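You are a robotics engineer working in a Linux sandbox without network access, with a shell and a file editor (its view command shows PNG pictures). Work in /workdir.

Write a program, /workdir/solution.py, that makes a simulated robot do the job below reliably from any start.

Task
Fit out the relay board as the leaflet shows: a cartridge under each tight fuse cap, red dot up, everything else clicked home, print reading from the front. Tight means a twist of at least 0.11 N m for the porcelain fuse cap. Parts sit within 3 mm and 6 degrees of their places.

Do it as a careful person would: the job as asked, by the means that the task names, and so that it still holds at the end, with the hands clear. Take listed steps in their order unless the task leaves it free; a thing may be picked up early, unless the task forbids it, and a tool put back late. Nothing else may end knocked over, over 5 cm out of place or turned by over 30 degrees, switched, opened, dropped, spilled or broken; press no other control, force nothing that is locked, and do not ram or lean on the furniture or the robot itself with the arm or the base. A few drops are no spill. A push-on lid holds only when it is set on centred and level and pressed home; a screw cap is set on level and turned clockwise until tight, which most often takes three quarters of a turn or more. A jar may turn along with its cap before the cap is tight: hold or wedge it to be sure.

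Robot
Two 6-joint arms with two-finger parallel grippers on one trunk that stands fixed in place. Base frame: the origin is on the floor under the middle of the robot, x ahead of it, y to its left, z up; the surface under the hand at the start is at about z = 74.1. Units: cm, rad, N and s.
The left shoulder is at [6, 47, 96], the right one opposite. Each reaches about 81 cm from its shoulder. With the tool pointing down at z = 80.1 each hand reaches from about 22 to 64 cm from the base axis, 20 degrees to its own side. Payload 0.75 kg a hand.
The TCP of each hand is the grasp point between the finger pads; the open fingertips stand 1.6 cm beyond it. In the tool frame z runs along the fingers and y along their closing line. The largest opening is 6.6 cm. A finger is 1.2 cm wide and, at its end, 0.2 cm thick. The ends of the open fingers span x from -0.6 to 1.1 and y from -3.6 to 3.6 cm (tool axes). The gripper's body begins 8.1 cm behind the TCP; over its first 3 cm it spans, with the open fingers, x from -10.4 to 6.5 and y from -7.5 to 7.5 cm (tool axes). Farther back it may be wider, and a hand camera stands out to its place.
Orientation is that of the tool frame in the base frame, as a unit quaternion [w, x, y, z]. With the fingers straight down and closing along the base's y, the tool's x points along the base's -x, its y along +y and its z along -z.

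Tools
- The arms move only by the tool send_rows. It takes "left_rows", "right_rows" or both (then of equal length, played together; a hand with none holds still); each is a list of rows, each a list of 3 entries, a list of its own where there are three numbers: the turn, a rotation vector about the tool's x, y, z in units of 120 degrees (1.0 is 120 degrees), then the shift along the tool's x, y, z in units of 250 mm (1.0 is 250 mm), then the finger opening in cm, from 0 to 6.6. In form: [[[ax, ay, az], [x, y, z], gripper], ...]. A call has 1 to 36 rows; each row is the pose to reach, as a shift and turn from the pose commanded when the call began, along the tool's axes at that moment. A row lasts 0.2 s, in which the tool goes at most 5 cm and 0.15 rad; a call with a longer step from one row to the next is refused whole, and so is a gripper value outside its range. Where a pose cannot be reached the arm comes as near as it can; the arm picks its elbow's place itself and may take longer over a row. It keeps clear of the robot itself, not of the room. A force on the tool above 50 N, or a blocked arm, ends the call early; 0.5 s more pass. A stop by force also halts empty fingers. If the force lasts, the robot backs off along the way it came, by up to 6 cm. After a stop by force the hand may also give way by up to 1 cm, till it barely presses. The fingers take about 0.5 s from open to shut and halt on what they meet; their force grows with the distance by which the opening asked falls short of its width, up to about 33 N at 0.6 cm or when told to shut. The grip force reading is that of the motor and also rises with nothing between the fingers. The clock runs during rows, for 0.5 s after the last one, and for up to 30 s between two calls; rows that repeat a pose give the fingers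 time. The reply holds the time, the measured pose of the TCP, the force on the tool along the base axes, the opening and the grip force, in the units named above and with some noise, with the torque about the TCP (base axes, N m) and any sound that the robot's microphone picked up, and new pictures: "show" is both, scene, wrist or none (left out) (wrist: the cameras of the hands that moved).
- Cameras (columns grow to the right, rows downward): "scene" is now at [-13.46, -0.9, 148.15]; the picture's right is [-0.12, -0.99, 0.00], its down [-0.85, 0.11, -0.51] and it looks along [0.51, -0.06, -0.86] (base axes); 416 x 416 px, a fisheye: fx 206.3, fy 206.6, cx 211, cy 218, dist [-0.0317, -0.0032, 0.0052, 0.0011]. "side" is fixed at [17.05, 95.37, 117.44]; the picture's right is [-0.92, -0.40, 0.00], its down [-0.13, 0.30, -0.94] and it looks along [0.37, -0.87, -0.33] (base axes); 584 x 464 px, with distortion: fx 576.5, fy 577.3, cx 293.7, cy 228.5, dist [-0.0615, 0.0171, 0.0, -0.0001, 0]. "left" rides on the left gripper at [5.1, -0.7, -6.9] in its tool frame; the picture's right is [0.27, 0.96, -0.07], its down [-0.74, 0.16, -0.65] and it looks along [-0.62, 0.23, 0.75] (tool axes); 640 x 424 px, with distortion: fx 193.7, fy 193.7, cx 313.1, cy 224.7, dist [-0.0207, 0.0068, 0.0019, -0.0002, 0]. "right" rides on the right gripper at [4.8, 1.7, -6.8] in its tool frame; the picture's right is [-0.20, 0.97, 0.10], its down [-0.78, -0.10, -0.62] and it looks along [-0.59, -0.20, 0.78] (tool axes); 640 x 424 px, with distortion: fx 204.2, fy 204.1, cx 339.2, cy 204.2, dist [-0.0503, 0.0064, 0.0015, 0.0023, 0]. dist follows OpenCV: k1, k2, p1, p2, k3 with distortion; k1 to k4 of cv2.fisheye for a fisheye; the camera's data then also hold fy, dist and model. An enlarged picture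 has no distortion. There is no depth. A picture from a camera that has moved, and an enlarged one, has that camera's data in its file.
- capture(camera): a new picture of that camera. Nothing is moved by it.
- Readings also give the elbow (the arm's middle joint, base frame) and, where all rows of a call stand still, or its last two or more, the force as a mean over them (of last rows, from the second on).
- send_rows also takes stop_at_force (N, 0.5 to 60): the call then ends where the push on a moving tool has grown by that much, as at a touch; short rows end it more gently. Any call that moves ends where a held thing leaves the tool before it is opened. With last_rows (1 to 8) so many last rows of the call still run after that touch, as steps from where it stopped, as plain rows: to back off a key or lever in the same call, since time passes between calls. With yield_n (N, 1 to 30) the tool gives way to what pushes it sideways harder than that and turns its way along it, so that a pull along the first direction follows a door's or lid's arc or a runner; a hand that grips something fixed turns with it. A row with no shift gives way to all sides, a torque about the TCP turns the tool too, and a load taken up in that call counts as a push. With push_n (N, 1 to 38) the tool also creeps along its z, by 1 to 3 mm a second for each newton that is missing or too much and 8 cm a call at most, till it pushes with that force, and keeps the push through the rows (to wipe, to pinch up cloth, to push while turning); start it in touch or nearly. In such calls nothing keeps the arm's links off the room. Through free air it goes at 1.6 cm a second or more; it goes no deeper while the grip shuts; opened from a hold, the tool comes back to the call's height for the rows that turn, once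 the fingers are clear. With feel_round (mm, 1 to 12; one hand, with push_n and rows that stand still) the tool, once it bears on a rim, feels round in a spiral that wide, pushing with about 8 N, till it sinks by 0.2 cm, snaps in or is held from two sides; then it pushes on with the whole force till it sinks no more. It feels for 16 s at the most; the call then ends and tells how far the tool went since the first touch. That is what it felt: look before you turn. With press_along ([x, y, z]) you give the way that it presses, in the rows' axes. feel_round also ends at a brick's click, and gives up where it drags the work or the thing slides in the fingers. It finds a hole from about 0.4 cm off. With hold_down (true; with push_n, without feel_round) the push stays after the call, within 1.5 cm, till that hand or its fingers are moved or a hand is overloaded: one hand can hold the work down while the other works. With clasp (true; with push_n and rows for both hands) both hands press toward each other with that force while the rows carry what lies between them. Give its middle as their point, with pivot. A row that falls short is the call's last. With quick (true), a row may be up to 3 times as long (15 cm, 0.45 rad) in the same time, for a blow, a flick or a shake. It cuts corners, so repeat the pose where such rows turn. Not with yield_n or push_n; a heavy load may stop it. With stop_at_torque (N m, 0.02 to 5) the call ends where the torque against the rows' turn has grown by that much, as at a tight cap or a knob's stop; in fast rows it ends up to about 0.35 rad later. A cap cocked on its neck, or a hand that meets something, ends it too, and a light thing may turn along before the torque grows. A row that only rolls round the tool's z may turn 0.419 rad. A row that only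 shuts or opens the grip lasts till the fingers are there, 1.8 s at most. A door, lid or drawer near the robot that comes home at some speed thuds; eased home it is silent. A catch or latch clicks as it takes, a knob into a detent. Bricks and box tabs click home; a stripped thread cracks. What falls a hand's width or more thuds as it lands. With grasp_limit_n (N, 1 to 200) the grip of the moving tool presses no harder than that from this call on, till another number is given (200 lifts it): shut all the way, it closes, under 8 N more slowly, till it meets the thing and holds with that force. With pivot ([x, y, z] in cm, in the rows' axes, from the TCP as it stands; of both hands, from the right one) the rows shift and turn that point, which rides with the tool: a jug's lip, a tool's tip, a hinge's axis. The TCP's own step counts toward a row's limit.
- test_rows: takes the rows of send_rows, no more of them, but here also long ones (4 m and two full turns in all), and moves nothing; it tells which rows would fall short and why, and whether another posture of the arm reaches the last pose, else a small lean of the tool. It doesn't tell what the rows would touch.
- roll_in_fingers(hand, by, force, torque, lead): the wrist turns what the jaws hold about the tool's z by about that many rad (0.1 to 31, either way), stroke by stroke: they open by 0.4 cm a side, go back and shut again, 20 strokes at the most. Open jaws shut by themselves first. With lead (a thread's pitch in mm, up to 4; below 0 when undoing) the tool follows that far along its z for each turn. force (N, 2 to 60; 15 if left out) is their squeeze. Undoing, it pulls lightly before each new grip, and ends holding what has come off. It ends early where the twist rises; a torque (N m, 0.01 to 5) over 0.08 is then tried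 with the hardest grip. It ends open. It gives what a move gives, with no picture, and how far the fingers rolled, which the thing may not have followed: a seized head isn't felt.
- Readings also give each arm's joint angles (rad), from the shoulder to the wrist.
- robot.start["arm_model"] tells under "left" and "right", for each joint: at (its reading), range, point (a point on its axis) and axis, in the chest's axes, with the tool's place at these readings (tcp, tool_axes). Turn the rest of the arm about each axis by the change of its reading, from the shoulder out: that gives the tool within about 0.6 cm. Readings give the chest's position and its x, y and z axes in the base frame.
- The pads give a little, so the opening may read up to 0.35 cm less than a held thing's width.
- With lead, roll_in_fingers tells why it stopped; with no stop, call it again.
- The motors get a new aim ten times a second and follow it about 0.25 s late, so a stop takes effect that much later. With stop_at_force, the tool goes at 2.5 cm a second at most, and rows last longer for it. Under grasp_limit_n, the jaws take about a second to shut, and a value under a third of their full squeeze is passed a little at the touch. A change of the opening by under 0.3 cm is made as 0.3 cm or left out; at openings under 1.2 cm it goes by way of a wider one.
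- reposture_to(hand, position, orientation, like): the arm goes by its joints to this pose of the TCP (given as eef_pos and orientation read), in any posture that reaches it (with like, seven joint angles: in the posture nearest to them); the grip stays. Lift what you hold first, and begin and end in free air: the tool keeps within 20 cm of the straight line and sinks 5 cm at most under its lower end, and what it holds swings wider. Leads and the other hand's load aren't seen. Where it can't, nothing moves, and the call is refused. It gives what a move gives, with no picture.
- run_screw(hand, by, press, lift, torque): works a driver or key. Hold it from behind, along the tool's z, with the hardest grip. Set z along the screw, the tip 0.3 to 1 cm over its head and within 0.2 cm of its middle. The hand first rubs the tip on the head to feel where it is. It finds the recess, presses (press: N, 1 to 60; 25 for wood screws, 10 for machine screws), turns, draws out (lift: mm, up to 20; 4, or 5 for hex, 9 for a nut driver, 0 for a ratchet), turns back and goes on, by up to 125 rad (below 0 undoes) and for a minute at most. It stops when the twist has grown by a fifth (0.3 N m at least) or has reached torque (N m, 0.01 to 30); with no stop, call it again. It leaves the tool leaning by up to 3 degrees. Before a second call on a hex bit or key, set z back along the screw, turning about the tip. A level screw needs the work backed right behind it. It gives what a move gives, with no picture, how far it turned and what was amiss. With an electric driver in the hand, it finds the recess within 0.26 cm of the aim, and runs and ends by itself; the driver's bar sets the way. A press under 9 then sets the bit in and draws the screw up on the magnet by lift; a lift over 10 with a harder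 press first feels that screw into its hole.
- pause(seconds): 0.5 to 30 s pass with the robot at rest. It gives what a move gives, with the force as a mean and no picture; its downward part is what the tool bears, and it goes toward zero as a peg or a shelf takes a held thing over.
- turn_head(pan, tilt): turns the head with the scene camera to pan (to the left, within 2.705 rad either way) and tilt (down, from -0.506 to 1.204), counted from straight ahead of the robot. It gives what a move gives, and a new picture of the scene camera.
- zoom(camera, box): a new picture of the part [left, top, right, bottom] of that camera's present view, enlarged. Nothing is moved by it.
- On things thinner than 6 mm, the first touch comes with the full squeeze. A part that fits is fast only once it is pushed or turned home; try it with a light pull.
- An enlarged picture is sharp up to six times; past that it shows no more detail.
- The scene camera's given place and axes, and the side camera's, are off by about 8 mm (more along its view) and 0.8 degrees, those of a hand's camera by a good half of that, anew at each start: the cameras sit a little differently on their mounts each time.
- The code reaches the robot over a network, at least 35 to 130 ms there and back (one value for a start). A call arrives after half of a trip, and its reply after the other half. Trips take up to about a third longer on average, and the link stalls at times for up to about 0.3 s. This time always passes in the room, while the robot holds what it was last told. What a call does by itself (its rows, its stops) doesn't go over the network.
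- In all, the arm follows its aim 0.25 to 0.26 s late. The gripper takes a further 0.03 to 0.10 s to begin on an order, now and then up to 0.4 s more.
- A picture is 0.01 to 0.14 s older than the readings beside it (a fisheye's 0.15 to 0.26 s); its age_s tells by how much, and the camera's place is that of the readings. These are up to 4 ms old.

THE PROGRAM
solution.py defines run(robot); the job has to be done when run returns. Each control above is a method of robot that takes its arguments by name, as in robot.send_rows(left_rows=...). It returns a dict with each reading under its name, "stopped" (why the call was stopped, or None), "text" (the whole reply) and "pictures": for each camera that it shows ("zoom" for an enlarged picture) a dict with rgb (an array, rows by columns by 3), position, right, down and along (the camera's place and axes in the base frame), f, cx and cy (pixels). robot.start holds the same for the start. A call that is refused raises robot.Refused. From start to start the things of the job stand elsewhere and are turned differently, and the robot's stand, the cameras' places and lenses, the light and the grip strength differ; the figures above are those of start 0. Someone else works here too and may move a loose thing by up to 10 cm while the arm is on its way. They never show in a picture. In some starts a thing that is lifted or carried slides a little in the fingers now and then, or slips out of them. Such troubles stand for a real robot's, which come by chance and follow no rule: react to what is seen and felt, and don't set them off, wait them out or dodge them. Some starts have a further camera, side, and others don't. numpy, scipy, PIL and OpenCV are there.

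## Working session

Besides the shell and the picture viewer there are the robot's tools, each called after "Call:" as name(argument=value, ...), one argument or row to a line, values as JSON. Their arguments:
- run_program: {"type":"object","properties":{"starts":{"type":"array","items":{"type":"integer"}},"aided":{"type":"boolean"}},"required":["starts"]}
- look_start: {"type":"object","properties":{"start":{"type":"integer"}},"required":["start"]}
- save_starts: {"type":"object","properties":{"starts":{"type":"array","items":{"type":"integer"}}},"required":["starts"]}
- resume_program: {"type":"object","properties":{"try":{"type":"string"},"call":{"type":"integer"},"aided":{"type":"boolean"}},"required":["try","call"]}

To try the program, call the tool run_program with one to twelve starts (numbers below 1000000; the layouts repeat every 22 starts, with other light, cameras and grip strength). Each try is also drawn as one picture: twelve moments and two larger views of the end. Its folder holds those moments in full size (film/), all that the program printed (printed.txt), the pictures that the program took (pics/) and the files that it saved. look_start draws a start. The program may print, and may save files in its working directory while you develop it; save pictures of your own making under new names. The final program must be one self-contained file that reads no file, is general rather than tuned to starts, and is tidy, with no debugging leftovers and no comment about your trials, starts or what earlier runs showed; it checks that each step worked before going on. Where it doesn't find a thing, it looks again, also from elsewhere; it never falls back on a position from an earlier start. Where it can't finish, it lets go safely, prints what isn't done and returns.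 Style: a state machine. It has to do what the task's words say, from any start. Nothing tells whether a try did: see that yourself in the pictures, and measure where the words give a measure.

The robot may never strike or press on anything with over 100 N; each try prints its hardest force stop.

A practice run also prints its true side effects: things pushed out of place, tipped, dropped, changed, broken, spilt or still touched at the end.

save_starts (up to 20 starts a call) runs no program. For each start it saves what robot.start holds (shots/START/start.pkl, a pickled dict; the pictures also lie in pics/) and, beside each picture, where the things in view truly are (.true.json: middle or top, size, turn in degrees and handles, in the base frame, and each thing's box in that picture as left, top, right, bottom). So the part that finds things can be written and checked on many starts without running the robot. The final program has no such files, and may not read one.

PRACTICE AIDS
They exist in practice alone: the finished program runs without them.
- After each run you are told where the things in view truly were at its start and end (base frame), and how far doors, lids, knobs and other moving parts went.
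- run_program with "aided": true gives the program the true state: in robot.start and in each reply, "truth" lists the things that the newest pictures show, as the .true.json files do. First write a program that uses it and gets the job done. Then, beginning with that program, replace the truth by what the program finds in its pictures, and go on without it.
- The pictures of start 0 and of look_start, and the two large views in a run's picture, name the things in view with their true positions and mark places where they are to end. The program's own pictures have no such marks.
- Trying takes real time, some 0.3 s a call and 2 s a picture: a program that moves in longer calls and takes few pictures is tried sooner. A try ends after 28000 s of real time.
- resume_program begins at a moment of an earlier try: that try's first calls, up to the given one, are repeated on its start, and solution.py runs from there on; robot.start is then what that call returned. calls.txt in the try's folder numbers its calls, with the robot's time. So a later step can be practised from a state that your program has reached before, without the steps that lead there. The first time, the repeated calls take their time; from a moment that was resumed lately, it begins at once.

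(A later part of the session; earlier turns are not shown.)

```bash
cd /workdir && python -c "import matplotlib" ; cat > tmp/k3.py <<'EOF'
import sys;sys.path.insert(0,'dev');sys.path.insert(0,'tmp')
from k1 import *
def plot(rows,out='tmp/m.png',W=1400,H=130):
    ims=[]
    for name,ys in rows:
        im=np.full((H,W,3),255,np.uint8);ys=[np.asarray(y,float) for y in ys];lo=min(y.min() for y in ys);hi=max(y.max() for y in ys)+1e-9
        if lo<0<hi: y0=int(H-5-(0-lo)/(hi-lo)*(H-10));cv2.line(im,(0,y0),(W,y0),(200,200,200))
        for y,c in zip(ys,[(255,0,0),(0,0,255),(0,160,0),(0,0,0),(200,0,200),(0,180,180)]):
            cv2.polylines(im,[(np.c_[np.arange(len(y))*W/len(y),H-5-(y-lo)/(hi-lo)*(H-10)]*16).astype(np.int32)],False,c,1,cv2.LINE_AA,4)
        cv2.putText(im,'%s %.2f..%.2f'%(name,lo,hi),(2,12),0,.45,(0,0,0));im[-1]=0;ims.append(im)
    cv2.imwrite(out,np.vstack(ims))
if __name__=='__main__':
  A=[];C=[];E=[];F=[]
  for e in pickle.load(open(f'runs/{sys.argv[1]}/log.pkl','rb')):
    h=e['h'];r=e['r'];side=1;a=nat(r,h);T=tp(r,h);Cm=np.eye(4);Cm[:3,:3]=e['cR'];Cm[:3,3]=e['cp']
    A.append(a);C.append(ik(Cm,a,side));E.append(T[:3,3]-e['cp']);F.append(r[h+'_wrist_force'])
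  A,C,E,F=map(np.array,(A,C,E,F))
  plot([('q%d'%j,[C[:126,j]/DEG,A[:126,j]/DEG]) for j in range(6)]+[('err',E.T),('dq012',(A-C).T[:3]/DEG),('dq345',(A-C).T[3:]/DEG),('F',F.T)],H=110)
EOF
python tmp/k3.py 008_start0
```

```text
Traceback (most recent call last):
  File "<string>", line 1, in <module>
    import matplotlib
ModuleNotFoundError: No module named 'matplotlib'
```

View /workdir/tmp/m.png

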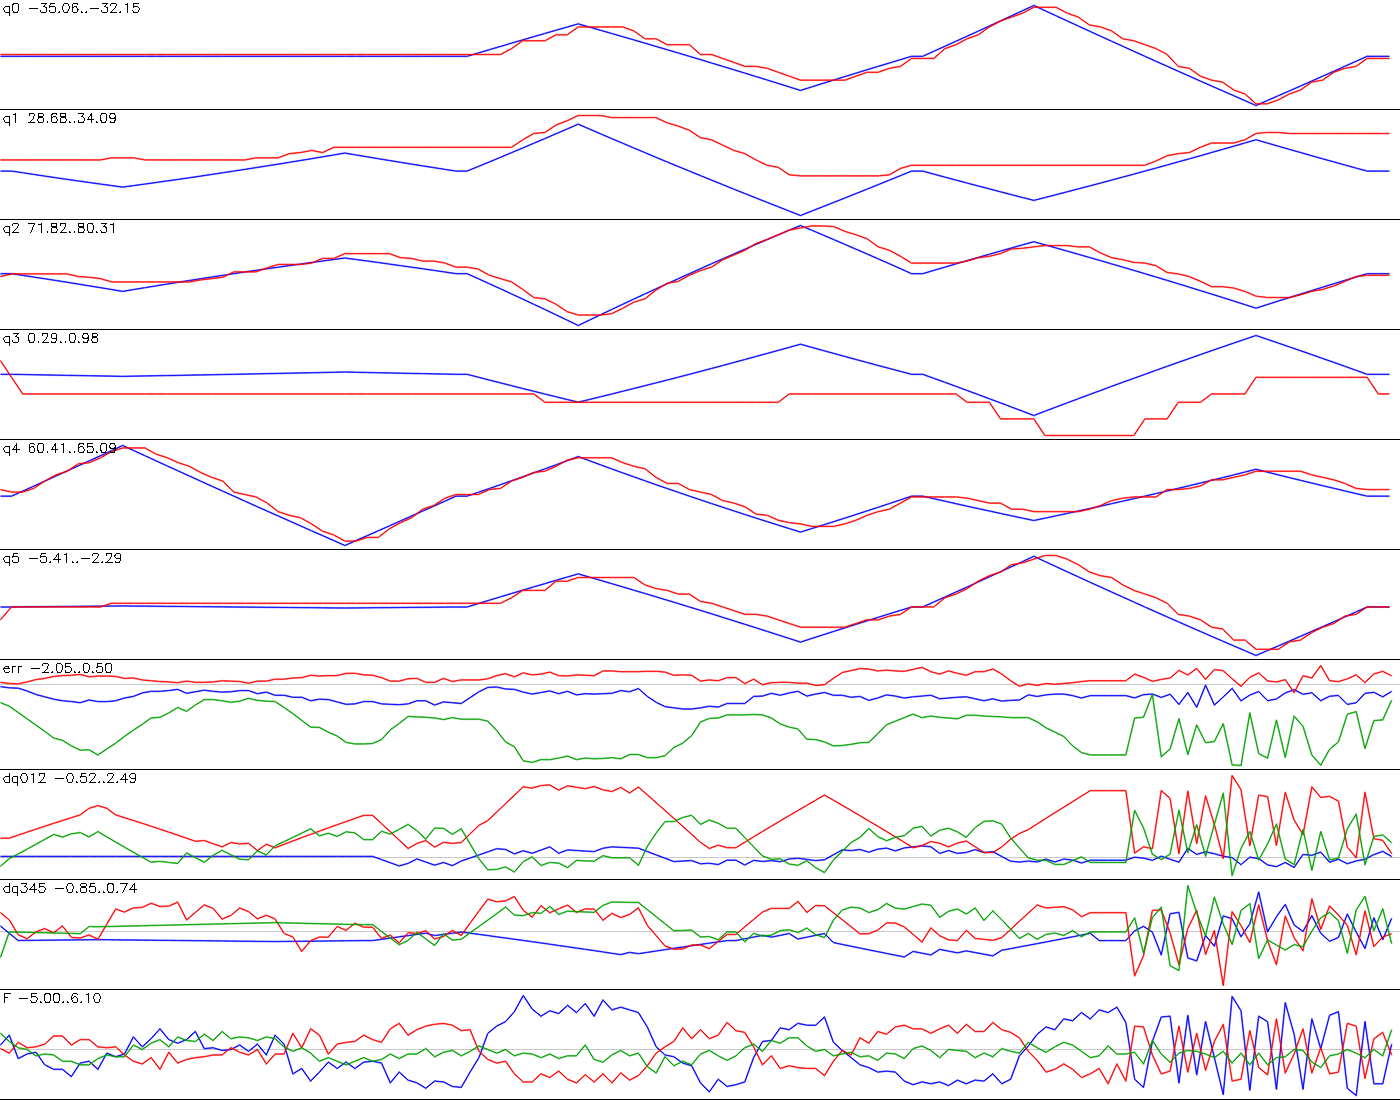

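```bash
cd /workdir && cat dev/base0.py > solution.py && cat >> solution.py <<'EOF'
def run(robot):
    t0=time.time()
    L=Arm(robot,'left');R=Arm(robot,'right')
    def rep(A,p,Rm):
        q=Rot.from_matrix(Rm).as_quat();r=robot.reposture_to(hand=A.h,position=list(p),orientation=[q[3],*q[:3]]);A.upd(r);A.cp=np.array(p,float);A.cR=Rm;return r
    rep(R,[30,-40,100],tool(0));rep(L,[35,30,100],tool(0))
    rng=np.random.default_rng(0)
    for A,s in ((L,1),(R,-1)):
        for k in range(50):
            az=-s*rng.uniform(10,50);d=rng.uniform(32,59.5);tl=rng.uniform(0,15)+max(0,d-50)*2
            Rm=tool(az+rng.normal()*20,tl)@Rz(rng.normal()*.3)
            w=np.array([6+d*np.cos(np.radians(az)),47*s+d*np.sin(np.radians(az)),0]);p=w+20*Rm[:,2];p[2]=rng.uniform(86,89)
            if np.linalg.norm(p-20*Rm[:,2]-[6,47*s,96])>60 or p[0]>61: continue
            A.go(p,Rm)
        A.go([30,40*s,100],tool(0))
    n=len(LOG);print('time',time.time()-t0,L.r['clock'],R.r['clock'],n)
    L.go([29,0,84],tool(-60),g=0);L.go([29,0,78])
    for z in np.arange(77,64,-1.):
        r=L.go([29,0,z],hold=2);print(z,L.p,r['left_mean force'],L.T,r['stopped'])
        if L.F[2]>30 or r['stopped']: break
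    L.go([29,0,84]);rep(L,[29,0,84],tool(-60));L.go([29,0,80])
    r=L.go([29,0,70],stop_at_force=8);print(L.p,L.F,r['stopped'],r['text'][:300])
    L.cp=L.p.copy();r=L.go(L.p+[0,0,5]);print(L.p-L.cp);r=L.go(L.cp-[0,0,2]);print(L.p-L.cp)
    rep(L,[29,0,84],tool(-60));L.go([29,0,77])
    r=L.go(hold=20,push_n=25);print(L.p,L.F,r['stopped'],r['text'][:400])
    r=robot.pause(seconds=1);L.upd(r);print(L.p,L.F)
    L.cp=L.p.copy();r=L.go(L.p+[0,0,5]);print(L.p-L.cp);r=L.go(L.cp-[0,0,2]);print(L.p-L.cp)
    pickle.dump((n,LOG),open('log.pkl','wb'))
EOF
```

```text
(no output)
```

Call:
run_program(
  starts=[0,1],
)

```text
start 0: the program ran to its end; ended at 210 s after 106 calls; force stops 0; side effects: none; picture: runs/009_start0/film.png
truly, at the start (base frame, cm): fuse cartridge middle [49.7, 31.5, 76.6], turned -73.0 degrees; fuse cartridge middle [53.9, 37.4, 76.6], turned -49.0 degrees; fuse cartridge middle [61.7, 40.8, 76.6], turned -74.0 degrees; porcelain fuse cap middle [63.2, 28.1, 76.1], turned -111.0 degrees; porcelain fuse cap middle [62.6, 36.0, 76.1], turned -44.0 degrees; porcelain fuse cap middle [71.0, 44.4, 76.1], turned 8.0 degrees; blue plug-in relay middle [34.2, 33.4, 76.1], turned 161.0 degrees; orange plug-in relay middle [34.6, 24.7, 76.1], turned 131.0 degrees; orange plug-in relay middle [48.6, 26.8, 76.1], turned -108.0 degrees; blue plug-in relay middle [35.0, 40.8, 76.1], turned 3.0 degrees; plug-in timer middle [37.0, -12.6, 77.4], turned -120.0 degrees; plug-in timer middle [42.8, -22.4, 77.4], turned -146.0 degrees; auxiliary contact block middle [46.6, -14.9, 75.9], turned -91.0 degrees; green terminal block middle [39.7, 36.3, 75.6], turned 134.0 degrees; orange terminal block middle [42.5, 25.3, 75.6], turned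 172.0 degrees; duct cover middle [57.5, -16.5, 74.7], turned -71.0 degrees
truly, at the end (base frame, cm): fuse cartridge middle [49.7, 31.5, 76.6], turned -73.0 degrees; fuse cartridge middle [53.9, 37.4, 76.6], turned -49.0 degrees; fuse cartridge middle [61.7, 40.8, 76.6], turned -74.0 degrees; porcelain fuse cap middle [63.2, 28.1, 76.1], turned -111.0 degrees; porcelain fuse cap middle [62.6, 36.0, 76.1], turned -44.0 degrees; porcelain fuse cap middle [71.0, 44.4, 76.1], turned 8.0 degrees; blue plug-in relay middle [34.2, 33.4, 76.1], turned 161.0 degrees; orange plug-in relay middle [34.6, 24.7, 76.1], turned 131.0 degrees; orange plug-in relay middle [48.6, 26.8, 76.1], turned -108.0 degrees; blue plug-in relay middle [35.0, 40.8, 76.1], turned 3.0 degrees; plug-in timer middle [37.0, -12.6, 77.4], turned -120.0 degrees; plug-in timer middle [42.8, -22.4, 77.4], turned -146.0 degrees; auxiliary contact block middle [46.6, -14.9, 75.9], turned -91.0 degrees; green terminal block middle [39.7, 36.3, 75.6], turned 134.0 degrees; orange terminal block middle [42.5, 25.3, 75.6], turned 172.0 degrees; duct cover middle [57.5, -16.5, 74.7], turned -71.0 degrees
time 82.08645963668823 86.3 182.8 86
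77.0 [29.05  0.34 76.65] [0.38, -0.71, 1.12] [ 0.09  0.01 -0.01] None
76.0 [29.02  0.34 75.64] [0.29, -0.56, 1.11] [0.08 0.02 0.01] None
75.0 [29.06  0.32 75.53] [-2.92, 7.73, 16.46] [0.31 0.16 0.01] None
74.0 [29.07  0.31 75.53] [-7.85, 18.27, 30.6] [0.55 0.26 0.  ] None
[29.03  0.18 75.55] [0.7 1.  1. ] stopped in row 3 (left hand): the force on the tool changed by as much as was asked; the commanded pose now lies on the row's line, as far along as the tool got clock: 198.0
left_eef_pos: [29.03, 0.18, 75.55]
left_orientation: [-0.006, 0.499, 0.866, 0.002]
left_wrist_force: [0.7, 1.0, 1.0]
left_torque: [-0.1, -0.06, 0.0]
left_grip_width: 0.0
left_finger_force: 26.2
left_joint angles: [1.114, 0.864, 0.0, 1.246, 0.002, 1.044, 0.065]
left_elbow: [17.79, 23.09,
[-0.2   0.4  -1.26]
[ 0.1  -0.19  0.58]
[28.9   0.28 75.53] [-6.9 13.5 25.9] None clock: 206.5
left_eef_pos: [28.9, 0.28, 75.53]
left_orientation: [-0.006, 0.499, 0.866, 0.004]
left_wrist_force: [-6.9, 13.5, 25.9]
left_mean force: [-5.7, 12.76, 22.69]
left_torque: [0.4, 0.19, 0.0]
left_grip_width: 0.0
left_finger_force: 25.9
left_joint angles: [1.115, 0.862, 0.0, 1.251, 0.0, 1.044, 0.07]
left_elbow: [17.69, 23.09, 111.0]
right_eef_pos: [29.71, -40.02, 99.03]
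right_orientation: 
[28.9   0.28 75.53] [-5.7 13.9 24.5]
[-0.31  0.57 -3.19]
[-0.08  0.1  -1.41]

start 1: the program ran to its end; ended at 214 s after 106 calls; force stops 0; side effects: none; picture: runs/009_start1/film.png
truly, at the start (base frame, cm): fuse cartridge middle [51.2, 30.6, 76.7], turned -87.0 degrees; fuse cartridge middle [45.7, 36.9, 76.7], turned -74.0 degrees; fuse cartridge middle [50.3, 47.7, 76.7], turned -82.0 degrees; porcelain fuse cap middle [58.5, 31.5, 76.2], turned -91.0 degrees; porcelain fuse cap middle [57.4, 37.5, 76.2], turned -33.0 degrees; porcelain fuse cap middle [65.0, 42.3, 76.2], turned -27.0 degrees; blue plug-in relay middle [36.7, -8.5, 76.2], turned 115.0 degrees; orange plug-in relay middle [30.7, 23.9, 76.2], turned -56.0 degrees; orange plug-in relay middle [44.0, 32.6, 76.2], turned -59.0 degrees; blue plug-in relay middle [35.8, 27.2, 76.2], turned -73.0 degrees; plug-in timer middle [35.0, 32.9, 77.6], turned 82.0 degrees; plug-in timer middle [41.9, -21.2, 77.6], turned -73.0 degrees; auxiliary contact block middle [36.1, 45.6, 75.9], turned -56.0 degrees; green terminal block middle [38.9, 39.6, 75.6], turned -107.0 degrees; orange terminal block middle [48.9, -9.0, 75.6], turned -171.0 degrees; duct cover middle [54.6, -22.3, 74.7], turned -64.0 degrees
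truly, at the end (base frame, cm): fuse cartridge middle [51.2, 30.6, 76.7], turned -87.0 degrees; fuse cartridge middle [45.7, 36.9, 76.7], turned -74.0 degrees; fuse cartridge middle [50.3, 47.7, 76.7], turned -82.0 degrees; porcelain fuse cap middle [58.5, 31.5, 76.2], turned -91.0 degrees; porcelain fuse cap middle [57.4, 37.5, 76.2], turned -33.0 degrees; porcelain fuse cap middle [65.0, 42.3, 76.2], turned -27.0 degrees; blue plug-in relay middle [36.7, -8.5, 76.2], turned 115.0 degrees; orange plug-in relay middle [30.7, 23.9, 76.2], turned -56.0 degrees; orange plug-in relay middle [44.0, 32.6, 76.2], turned -59.0 degrees; blue plug-in relay middle [35.8, 27.2, 76.2], turned -73.0 degrees; plug-in timer middle [35.0, 32.9, 77.6], turned 82.0 degrees; plug-in timer middle [41.9, -21.2, 77.6], turned -73.0 degrees; auxiliary contact block middle [36.1, 45.6, 75.9], turned -56.0 degrees; green terminal block middle [38.9, 39.6, 75.6], turned -107.0 degrees; orange terminal block middle [48.9, -9.0, 75.6], turned -171.0 degrees; duct cover middle [54.6, -22.3, 74.7], turned -64.0 degrees
time 82.92947626113892 87.6 186.1 86
77.0 [29.04  0.31 76.58] [0.17, -0.38, 1.11] [ 0.06  0.03 -0.03] None
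76.0 [29.01  0.27 75.71] [0.26, 0.7, 5.21] [ 0.07  0.06 -0.03] None
75.0 [29.02  0.26 75.7 ] [-4.3, 9.67, 19.11] [ 0.25  0.08 -0.02] None
74.0 [29.04  0.24 75.69] [-8.51, 18.57, 34.31] [ 0.41  0.15 -0.04] None
[28.98  0.21 75.71] [-0.4  1.9  6.6] stopped in row 3 (left hand): the force on the tool changed by as much as was asked; the commanded pose now lies on the row's line, as far along as the tool got clock: 201.6
left_eef_pos: [28.98, 0.21, 75.71]
left_orientation: [-0.003, 0.498, 0.867, 0.002]
left_wrist_force: [-0.4, 1.9, 6.6]
left_torque: [0.0, 0.05, 0.05]
left_grip_width: 0.0
left_finger_force: 25.2
left_joint angles: [1.114, 0.857, 0.0, 1.257, 0.0, 1.038, 0.07]
left_elbow: [17.71, 23.2, 111
[-0.18  0.41 -1.24]
[ 0.13 -0.23  0.72]
[28.95  0.32 75.69] [-5.9 13.  25.1] None clock: 210.3
left_eef_pos: [28.95, 0.32, 75.69]
left_orientation: [-0.005, 0.499, 0.867, 0.003]
left_wrist_force: [-5.9, 13.0, 25.1]
left_mean force: [-6.06, 12.41, 23.1]
left_torque: [0.18, 0.12, 0.0]
left_grip_width: 0.0
left_finger_force: 26.1
left_joint angles: [1.114, 0.855, 0.0, 1.258, 0.0, 1.038, 0.07]
left_elbow: [17.72, 23.22, 111.22]
right_eef_pos: [29.77, -40.02, 99.16]
right_orientatio
[28.95  0.32 75.69] [-6.1 13.2 25. ]
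[-0.27  0.49 -2.95]
[-0.04  0.01 -1.16]
```

```bash
cd /workdir && cat > tmp/k4.py <<'EOF'
import sys;sys.path.insert(0,'dev');sys.path.insert(0,'tmp')
from k3 import *
def grav(a,side):
    F,T=frames(a,side);m=[(0.8,(F[1][0]+F[2][0])/2+0,1),(0.8,(F[2][0]+F[4][0])/2,3),(0.9,apply(T,(0,0,-12)),5)]
    return np.array([sum(mm*0.098*np.cross(c-p,(0,0,-1))@ax for mm,c,k in m if k>=j) for j,(p,ax) in enumerate(F)])
ims=[];ALL=[]
for run in ('009_start0','009_start1'):
  n,log=pickle.load(open(f'runs/{run}/log.pkl','rb'));D=[]
  for e in log:
    h=e['h'];r=e['r'];side=1 if h=='left' else -1;a=nat(r,h);T=tp(r,h);Cm=np.eye(4);Cm[:3,:3]=e['cR'];Cm[:3,3]=e['cp']
    F=np.array(r.get(h+'_mean force',r[h+'_wrist_force']));ALL.append((a,side,T))
    D.append((side,a,a-ik(Cm,a,side),grav(a,side),jac(a,side).T@np.r_[F/100,r[h+'_torque']]))
  for d in D[n+2:n+6]: print(d[2]/DEG,d[4])
  print('kp',(D[n+5][4]-D[n+4][4])/(D[n+5][2]-D[n+4][2]),(D[n+5][4]-D[n+3][4])/(D[n+5][2]-D[n+3][2]))
  for side in (1,-1):
    d=[x for x in D[:n] if x[0]==side];A,E,G=(np.array([x[k] for x in d]) for k in (1,2,3));V=np.diff(A,axis=0);E=E[1:]/DEG;G=G[1:]
    for j in range(6):
        im=np.full((200,230,3),255,np.uint8);g=G[:,j] if j in(1,2,3,4) else V[:,j]
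        for y in (-1,0,1,2): cv2.line(im,(0,140-50*y),(230,140-50*y),(200,200,200))
        for e,v,x in zip(E[:,j],V[:,j],(g-g.min())/np.ptp(g)): cv2.circle(im,(int(10+210*x),int(140-50*e)),2,(255,0,0) if v>.005 else (0,0,255) if v<-.005 else (0,200,0),-1)
        cv2.putText(im,'%d %.1f..%.1f'%(j,g.min(),g.max()),(2,12),0,.45,(0,0,0));im[-1]=im[:,-1]=0;ims.append(im)
mont(ims,6)
E=np.array([to_vector(inv(frames(a,s)[1])@T) for a,s,T in ALL]);print(E.mean(0)*10,E.std(0)*10)
E=np.array([T[:3,3]-frames(a,s)[1][:3,3] for a,s,T in ALL]);print(E.mean(0)*10,E.std(0)*10)
EOF
python tmp/k4.py
```

```text
[ 0.21  0.38  0.17 -0.11  0.27  0.14] [ 0.   -0.65 -0.48  0.04 -0.07  0.01]
[ 0.21  0.39  0.14 -0.11  0.3   0.14] [ 0.02 -0.63 -0.43  0.01 -0.04 -0.01]
[ 0.21 -0.66  0.17 -0.11  1.14  0.14] [ 0.43 -6.54 -0.92  0.12  2.03 -0.01]
[ 0.21 -1.81  0.28 -0.11  2.18  0.2 ] [  0.54 -11.26  -0.12   0.18   4.65  -0.  ]
kp [     inf 2.36e+02 4.24e+02 2.14e+14 1.44e+02 9.36e+00] [     inf 2.77e+02 1.22e+02 1.15e+15 1.42e+02 9.22e+00]
[ 0.21  0.38  0.29 -0.11 -0.02  0.03] [-0.04 -0.59 -0.36  0.01 -0.01  0.03]
[ 0.21  0.28  0.25 -0.11  0.07  0.03] [ 0.25 -2.52 -1.06  0.09  0.2   0.03]
[ 0.21 -0.84  0.29 -0.11  1.09  0.03] [ 0.2  -7.54 -0.86  0.11  2.41  0.02]
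[ 0.21 -1.98  0.4  -0.11  2.13  0.03] [  0.26 -13.27  -1.06   0.16   4.58   0.04]
kp [      inf  2.86e+02 -1.09e+02  6.88e+14  1.20e+02  1.41e+15] [-4.42e+13  2.73e+02 -2.90e+00  6.92e+14  1.22e+02 -8.98e+13]
[-0.12  0.04 -0.28 -0.   -0.01  0.  ] [0.28 0.3  0.31 0.01 0.01 0.01]
[0.05 0.02 0.29] [0.28 0.29 0.33]/workdir/tmp/k4.py:14: RuntimeWarning: divide by zero encountered in divide
  print('kp',(D[n+5][4]-D[n+4][4])/(D[n+5][2]-D[n+4][2]),(D[n+5][4]-D[n+3][4])/(D[n+5][2]-D[n+3][2]))
```

View /workdir/tmp/m.png

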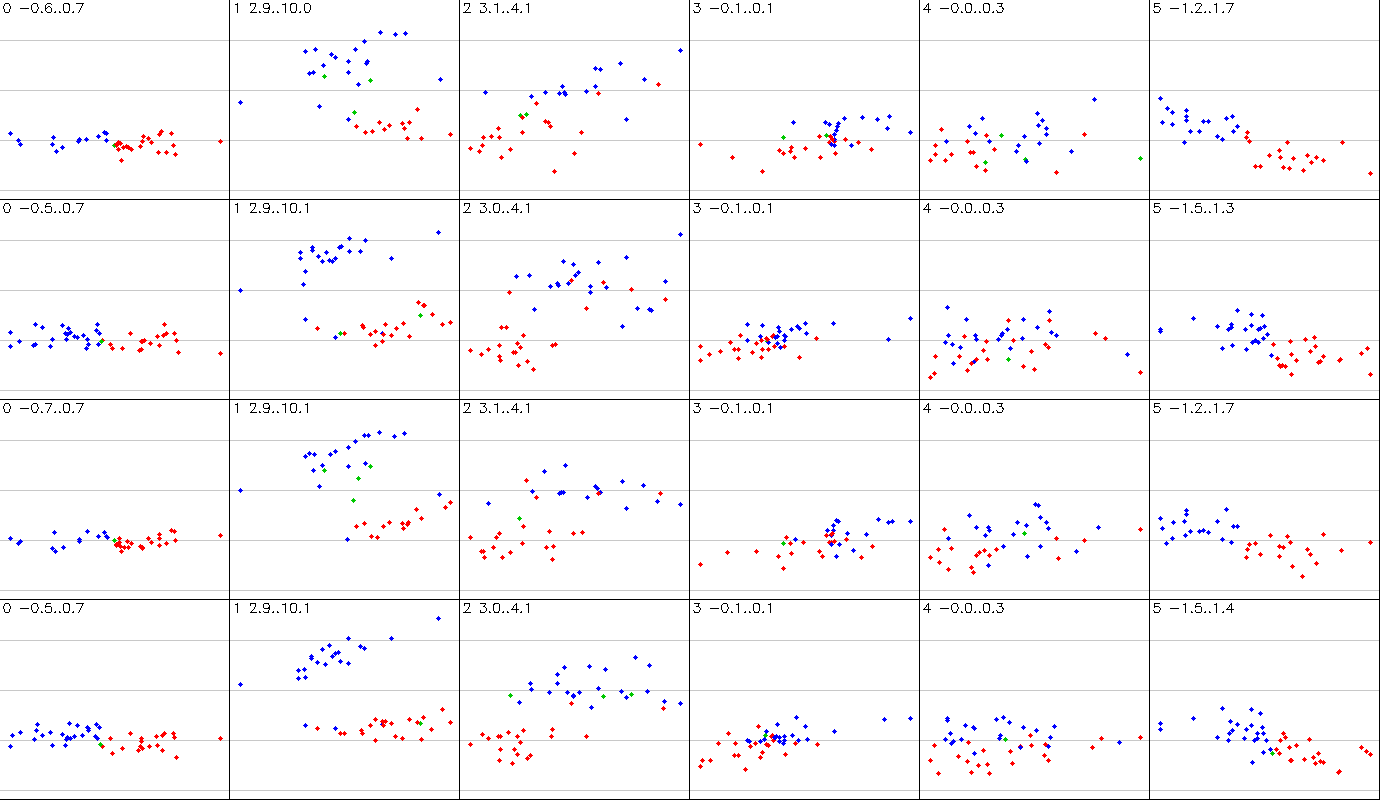

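```bash
cd /workdir
cat > src/e_arm.py <<'EOF'


# --------------------------------------------------------------------------- an arm

SHOULDER = np.array([6.0, 47.0, 96.0])
UPPER_ARM, UPPER_ARM_BEND, FOREARM, HAND = 30.585, 0.1959, 30.0, 19.97
STRETCH = 59.9
JOINT_AXES = (2, 1, 1, 2, 1, 2)
LINKS = [shift(), shift(UPPER_ARM * np.sin(UPPER_ARM_BEND), 0, UPPER_ARM * np.cos(UPPER_ARM_BEND)),
         shift(), shift(z=FOREARM), shift(), shift(z=HAND)]
JOINT_RANGE = np.array([[-1.7, -1.3, 0.2, -2.1, 0.3, -2.9], [1.7, 1.17, 2.9, 2.1, 2.1, 2.9]])
STIFFNESS = np.array([270.0, 270.0, 200.0, 110.0, 130.0, 20.0])  # N m a radian
# Friction leaves each joint this far from its aim, after it has turned up (first row) or down its scale.
PLAY = np.array([[-0.2, 0.05, -0.25, -0.2, -0.25, -0.3], [0.2, 1.15, 1.15, 0.2, 0.4, 0.3]]) * DEG
PLAY_WITH_REACH = np.outer([0.3, 1.2], [0, 1, 0, 0, 0, 0]) * DEG
OPEN = 6.6


class Setback(Exception):
    """A step did not work."""


def read_pose(reply, name):
    w, x, y, z = reply[name + "_orientation"]
    return pose(reply[name + "_eef_pos"], Rotation.from_quat([x, y, z, w]).as_rotvec())


def between(start, goal, share):
    """The pose part of the way from one pose to another."""
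    return start @ from_vector(share * to_vector(inv(start) @ goal))


def rows_between(start, goal):
    """How many rows of the longest kind the way between two poses takes."""
    step = to_vector(inv(start) @ goal)
    return max(norm(step[:3]) / 4.5, norm(step[3:]) / 0.135)


def zoom_box(picture, middle, half_height):
    """A box of the picture's own proportions, moved to lie inside it."""
    size = np.array(np.shape(picture["rgb"])[1::-1])
    half = size * np.clip(half_height / size[1], 1 / 12, 0.499)
    middle = np.clip(middle, half, size - half)
    return np.r_[middle - half, middle + half].tolist()


class Arm:
    """One arm. Its `joints` are the motors' readings; `offsets` and `eye` turn them into true poses."""

    def __init__(self, robot, name):
        self.robot, self.name, self.side = robot, name, 1 if name == "left" else -1
        self.shoulder = SHOULDER * [1, self.side, 1]
        self.lens = robot.start["pictures"][name]
        self.told_eye = inv(read_pose(robot.start, name)) @ camera_pose(self.lens)
        self.eye, self.offsets, self.trim = self.told_eye, np.zeros(6), np.zeros((2, 6))
        self.opening, self.sounds = OPEN, ""
        self.read(robot.start)
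        self.lose_aim()

    def chain(self, angles):
        """The tool's pose at these angles, and a point on each joint's axis and its direction."""
        place, points, axes = pose(self.shoulder), [], []
        for angle, axis, link in zip(angles, JOINT_AXES, LINKS):
            points.append(place[:3, 3])
            axes.append(place[:3, axis])
            place = place @ pose(turn=np.eye(3)[axis] * angle) @ link
        return place, np.array(points), np.array(axes)

    def forward(self, joints):
        return self.chain(joints + self.offsets)[0]

    def backward(self, tool):
        """The joints for a pose of the tool, or None if it is out of reach."""
        x, y, z = tool[:3, 3] - HAND * tool[:3, 2] - self.shoulder
        distance = norm((x, y, z))
        if not 15 < distance < STRETCH:
            return None
        bend = np.arccos((distance ** 2 - UPPER_ARM ** 2 - FOREARM ** 2) / (2 * UPPER_ARM * FOREARM))
        upper = np.arctan2(np.hypot(x, y), z) - np.arctan2(FOREARM * np.sin(bend), UPPER_ARM + FOREARM * np.cos(bend))
        wrist = turn(y=-upper - bend) @ turn(z=-np.arctan2(y, x)) @ tool
        joints = np.array([np.arctan2(y, x), upper - UPPER_ARM_BEND, bend + UPPER_ARM_BEND,
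                           np.arctan2(wrist[1, 2], wrist[0, 2]), lean_of(wrist),
                           np.arctan2(wrist[2, 1], -wrist[2, 0])]) - self.offsets
        return joints if ((joints > JOINT_RANGE[0]) & (joints < JOINT_RANGE[1])).all() else None

    def within_reach(self, tool):
        """The pose, drawn towards the shoulder as far as the arm needs."""
        wrist = tool[:3, 3] - HAND * tool[:3, 2] - self.shoulder
        return shift(*unit(wrist) * min(STRETCH - 0.01 - norm(wrist), 0)) @ tool

    def jacobian(self, point):
        _, points, axes = self.chain(self.joints + self.offsets)
        return np.c_[np.cross(axes, point - points), axes].T

    def play(self, joints):
        return PLAY + PLAY_WITH_REACH * np.sin(joints[1] + UPPER_ARM_BEND) + self.trim

    @property
    def tool(self):
        return self.forward(self.joints)

    def read(self, reply):
        self.angles = list(reply[self.name + "_joint angles"])
        self.joints = np.delete(self.angles, 2) * np.where(np.equal(JOINT_AXES, 2), -self.side, 1)
        rounding = reply[self.name + "_eef_pos"] - self.chain(self.joints)[0][:3, 3]
        self.joints += np.linalg.pinv(self.jacobian(self.tool[:3, 3])[:3], 0.2) @ rounding
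        self.width = reply[self.name + "_grip_width"]
        self.force = np.array(reply.get(self.name + "_mean force", reply[self.name + "_wrist_force"]))
        self.torque = np.array(reply[self.name + "_torque"])

    def lose_aim(self):
        self.aim, self.aim_known = self.joints.copy(), False

    def find_aim(self):
        """Rows count from the commanded pose, which only this move in free air makes known."""
        aim = self.joints - self.play(self.joints).mean(0)
        place = self.chain(aim)[0]
        x, y, z, w = Rotation.from_matrix(place[:3, :3]).as_quat().tolist()
        self.read(self.robot.reposture_to(hand=self.name, position=place[:3, 3].tolist(), orientation=[w, x, y, z],
                                          like=self.angles))
        self.aim, self.aim_known = aim, True

    def send(self, aims, **options):
        """Commands these aims of the joints, one after the other."""
        steps = [self.aim]
        for aim in aims:
            count = int(rows_between(self.chain(steps[-1])[0], self.chain(aim)[0])) + 1
            steps += list(np.linspace(steps[-1], aim, count + 1)[1:])
        for batch in np.array_split(steps[1:], (len(steps) + 34) // 36):
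            start = inv(self.chain(self.aim)[0])
            moves = [to_vector(start @ self.chain(aim)[0]) for aim in batch]
            rows = [[(move[3:] / (120 * DEG)).tolist(), (move[:3] / 25).tolist(), self.opening] for move in moves]
            reply = self.robot.send_rows(**{self.name + "_rows": rows}, **options)
            self.read(reply)
            self.aim = batch[-1]
            self.sounds += reply["text"]
            if reply["stopped"]:
                self.lose_aim()
                raise Setback(reply["stopped"])

    def follow(self, path, speed=0.7, free=True):
        """Takes the joints along a path, aiming past it by their play; in free air that play is learnt."""
        path = np.array([self.joints, *path])
        tools = [self.forward(joints) for joints in path]
        marks = np.cumsum([0] + [rows_between(*pair) + 1e-6 for pair in zip(tools, tools[1:])])
        left = np.cumsum(np.minimum(0.04 * 2.0 ** np.minimum(np.arange(int(marks[-1] / speed) + 6), 6), speed))
        stations = marks[-1] - np.r_[left[left < marks[-1]][::-1], 0]
        points = np.stack([np.interp(stations, marks, column) for column in path.T], 1)
        aims, reached = [self.aim], self.joints
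        for joints in points:
            rising, falling = joints > reached + 0.03 * DEG, joints < reached - 0.03 * DEG
            up, down = joints - self.play(joints)
            aims.append(np.where(rising, up, np.where(falling, down, aims[-1])))
            reached = np.where(rising | falling, joints, reached)
        self.send(aims[1:])
        if free:
            pulled = np.abs(aims[-1] - [up, down]) < 0.04 * DEG
            lesson = np.clip(0.5 * (self.joints - reached), -0.15 * DEG, 0.15 * DEG)
            self.trim = np.clip(0.95 * self.trim + pulled * lesson, -0.5 * DEG, 0.5 * DEG)

    def line(self, start, goal):
        """Joints along the straight way between two poses."""
        shares = np.linspace(0, 1, int(3 * rows_between(start, goal)) + 2)[1:]
        path = [self.backward(self.within_reach(between(start, goal, share))) for share in shares]
        if any(joints is None for joints in path):
            raise Setback("the way is out of reach")
        return path

    def move(self, goal, speed=0.3, free=True):
        self.follow(self.line(self.tool, goal), speed, free)

    def error(self, goal, tip):
        """The shift of a point of the tool, and the turn, that are still missing."""
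        tool = self.tool
        return np.r_[apply(goal, tip) - apply(tool, tip), to_vector(goal @ inv(tool))[3:]]

    def settle(self, goal, tip=(0, 0, 0), tolerance=0.05, tries=6):
        """Works off what is left of the way; the big joints stick and slip, so small steps go to the wrist."""
        scale = np.r_[tolerance, tolerance, 2.5 * tolerance, np.full(3, 14 * tolerance * DEG)]
        for _ in range(tries):
            error = self.error(goal, tip) / scale
            if np.abs(error).max() < 1:
                break
            slopes = self.jacobian(apply(goal, tip)) / scale[:, None]
            used = np.ones(6, bool)
            for _ in range(2):
                step = np.linalg.solve((slopes * used).T @ (slopes * used) + np.eye(6) / (2 * DEG) ** 2,
                                       (slopes * used).T @ error)
                used = np.abs(step) > np.array([0.15, 0.15, 0.2, 0, 0, 0]) * DEG
            self.follow([self.joints + step])

    def grip(self, opening, **options):
        self.opening = float(np.clip(opening, 0, OPEN))
        self.send([self.aim] * 2, **options)

    def push(self, tool, tip, force):
        """Aims past a pose by as much as makes a point of the tool press down with this force."""
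        torques = self.jacobian(apply(tool, tip))[2] * -force / 100
        joints = self.line(tool, tool)[-1]
        up, down = self.play(joints)
        aim = joints + torques / STIFFNESS - (up + down + (up - down) * np.tanh(2 * torques)) / 2
        self.send([*np.linspace(self.aim, aim, 4)[1:], aim, aim])

    def look(self, point=None, radius=None):
        """The hand camera's picture: all of it, or `radius` cm around a point."""
        camera = self.tool @ self.eye
        middle, half = np.array([self.lens["cx"], self.lens["cy"]]), np.inf
        if point is not None:
            x, y, z = apply(inv(camera), point)
            density = self.lens["f"] / max(z, NEAR)
            middle, half = middle + np.array([x, y]) * density, radius * density
        view = View.of(self.robot.zoom(camera=self.name, box=zoom_box(self.lens, middle, half))["pictures"]["zoom"])
        view.camera = camera @ inv(self.chain(self.joints)[0] @ self.told_eye) @ view.camera
        return view

    def fingers(self):
        return [(shape, self.tool @ shift(y=side * self.width / 2)) for side, shape in FINGERS.items()]
EOF
python - <<'EOF'
import re
p='/workdir/src/b_shapes.py';s=open(p).read()
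s=s.replace('''"""A thing's looks: flat coloured faces and the edges between them."""''','''"""A thing's looks: flat coloured faces and the edges between them. Its `solids` are what is in the way."""''')
s=s.replace("self.points, self.faces, self.colours = [], [], []","self.points, self.faces, self.colours, self.solids = [], [], [], []")
s=s.replace("""        self.colours.append(colours[-1])
""","""        self.colours.append(colours[-1])
        low, high = np.min(self.points[first:], 0), np.max(self.points[first:], 0)
        if (high - low > (1.2, 1.2, 0.3)).all():
            self.solid(low, high, count > 4)

    def solid(self, low, high, is_round=False):
        \"\"\"Adds a block: its middle, its half sizes and the radius of its upright edges.\"\"\"
        half = np.subtract(high, low) / 2
        self.solids.append(np.r_[low + half, half, half[0] * is_round])
""")
s=s.replace("self.points = np.array(self.points) * scale\n","self.points, self.solids = np.array(self.points) * scale, np.array(self.solids) * scale\n")
open(p,'w').write(s)
p='/workdir/src/c_models.py';s=open(p).read()
s=s.replace("""    shape.box(2 * DUCT_LENGTH, 2.2, 0, 0.6""","""    shape.solid((-DUCT_LENGTH - 0.3, DUCT_Y - 1.25, 0), (DUCT_LENGTH + 0.3, DUCT_Y + 1.25, 3.0))
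    shape.box(2 * DUCT_LENGTH, 2.2, 0, 0.6""")
s+='''

FINGERS = {side: finger_shape(side).finish() for side in (-1, 1)}
'''
open(p,'w').write(s)
EOF
cat runs/007_start0/pics/042_zoom.json runs/007_start0/pics/041_left.json; python - <<'EOF'
import glob,cv2,numpy as np
ims=[]
for s in range(22):
    im=cv2.imread(f'/workdir/shots/{s}/pics/000_scene.png')[60:260,50:330];im=cv2.resize(im,None,fx=1.35,fy=1.35,interpolation=cv2.INTER_CUBIC);cv2.putText(im,str(s),(3,15),0,.5,(0,0,255));ims.append(im)
ims=ims[:16]
cv2.imwrite('/workdir/tmp/m.png',np.vstack([np.hstack(ims[i:i+4]) for i in range(0,16,4)]))
EOF
```

```text
{"position": [32.91, 13.89, 93.03], "right": [-0.2788, 0.96, -0.0259], "down": [0.467, 0.1591, 0.8699], "along": [0.8392, 0.2304, -0.4926], "f": 570.9, "cx": 384.2, "cy": 348.9, "age_s": 0.05}{"position": [32.91, 13.89, 93.03], "right": [-0.2788, 0.96, -0.0259], "down": [0.467, 0.1591, 0.8699], "along": [0.8392, 0.2304, -0.4926], "f": 193.7, "cx": 313.1, "cy": 224.7, "fy": 193.7, "dist": [-0.0207, 0.0068, 0.0019, -0.0002, 0], "model": "radial", "age_s": 0.034}
```

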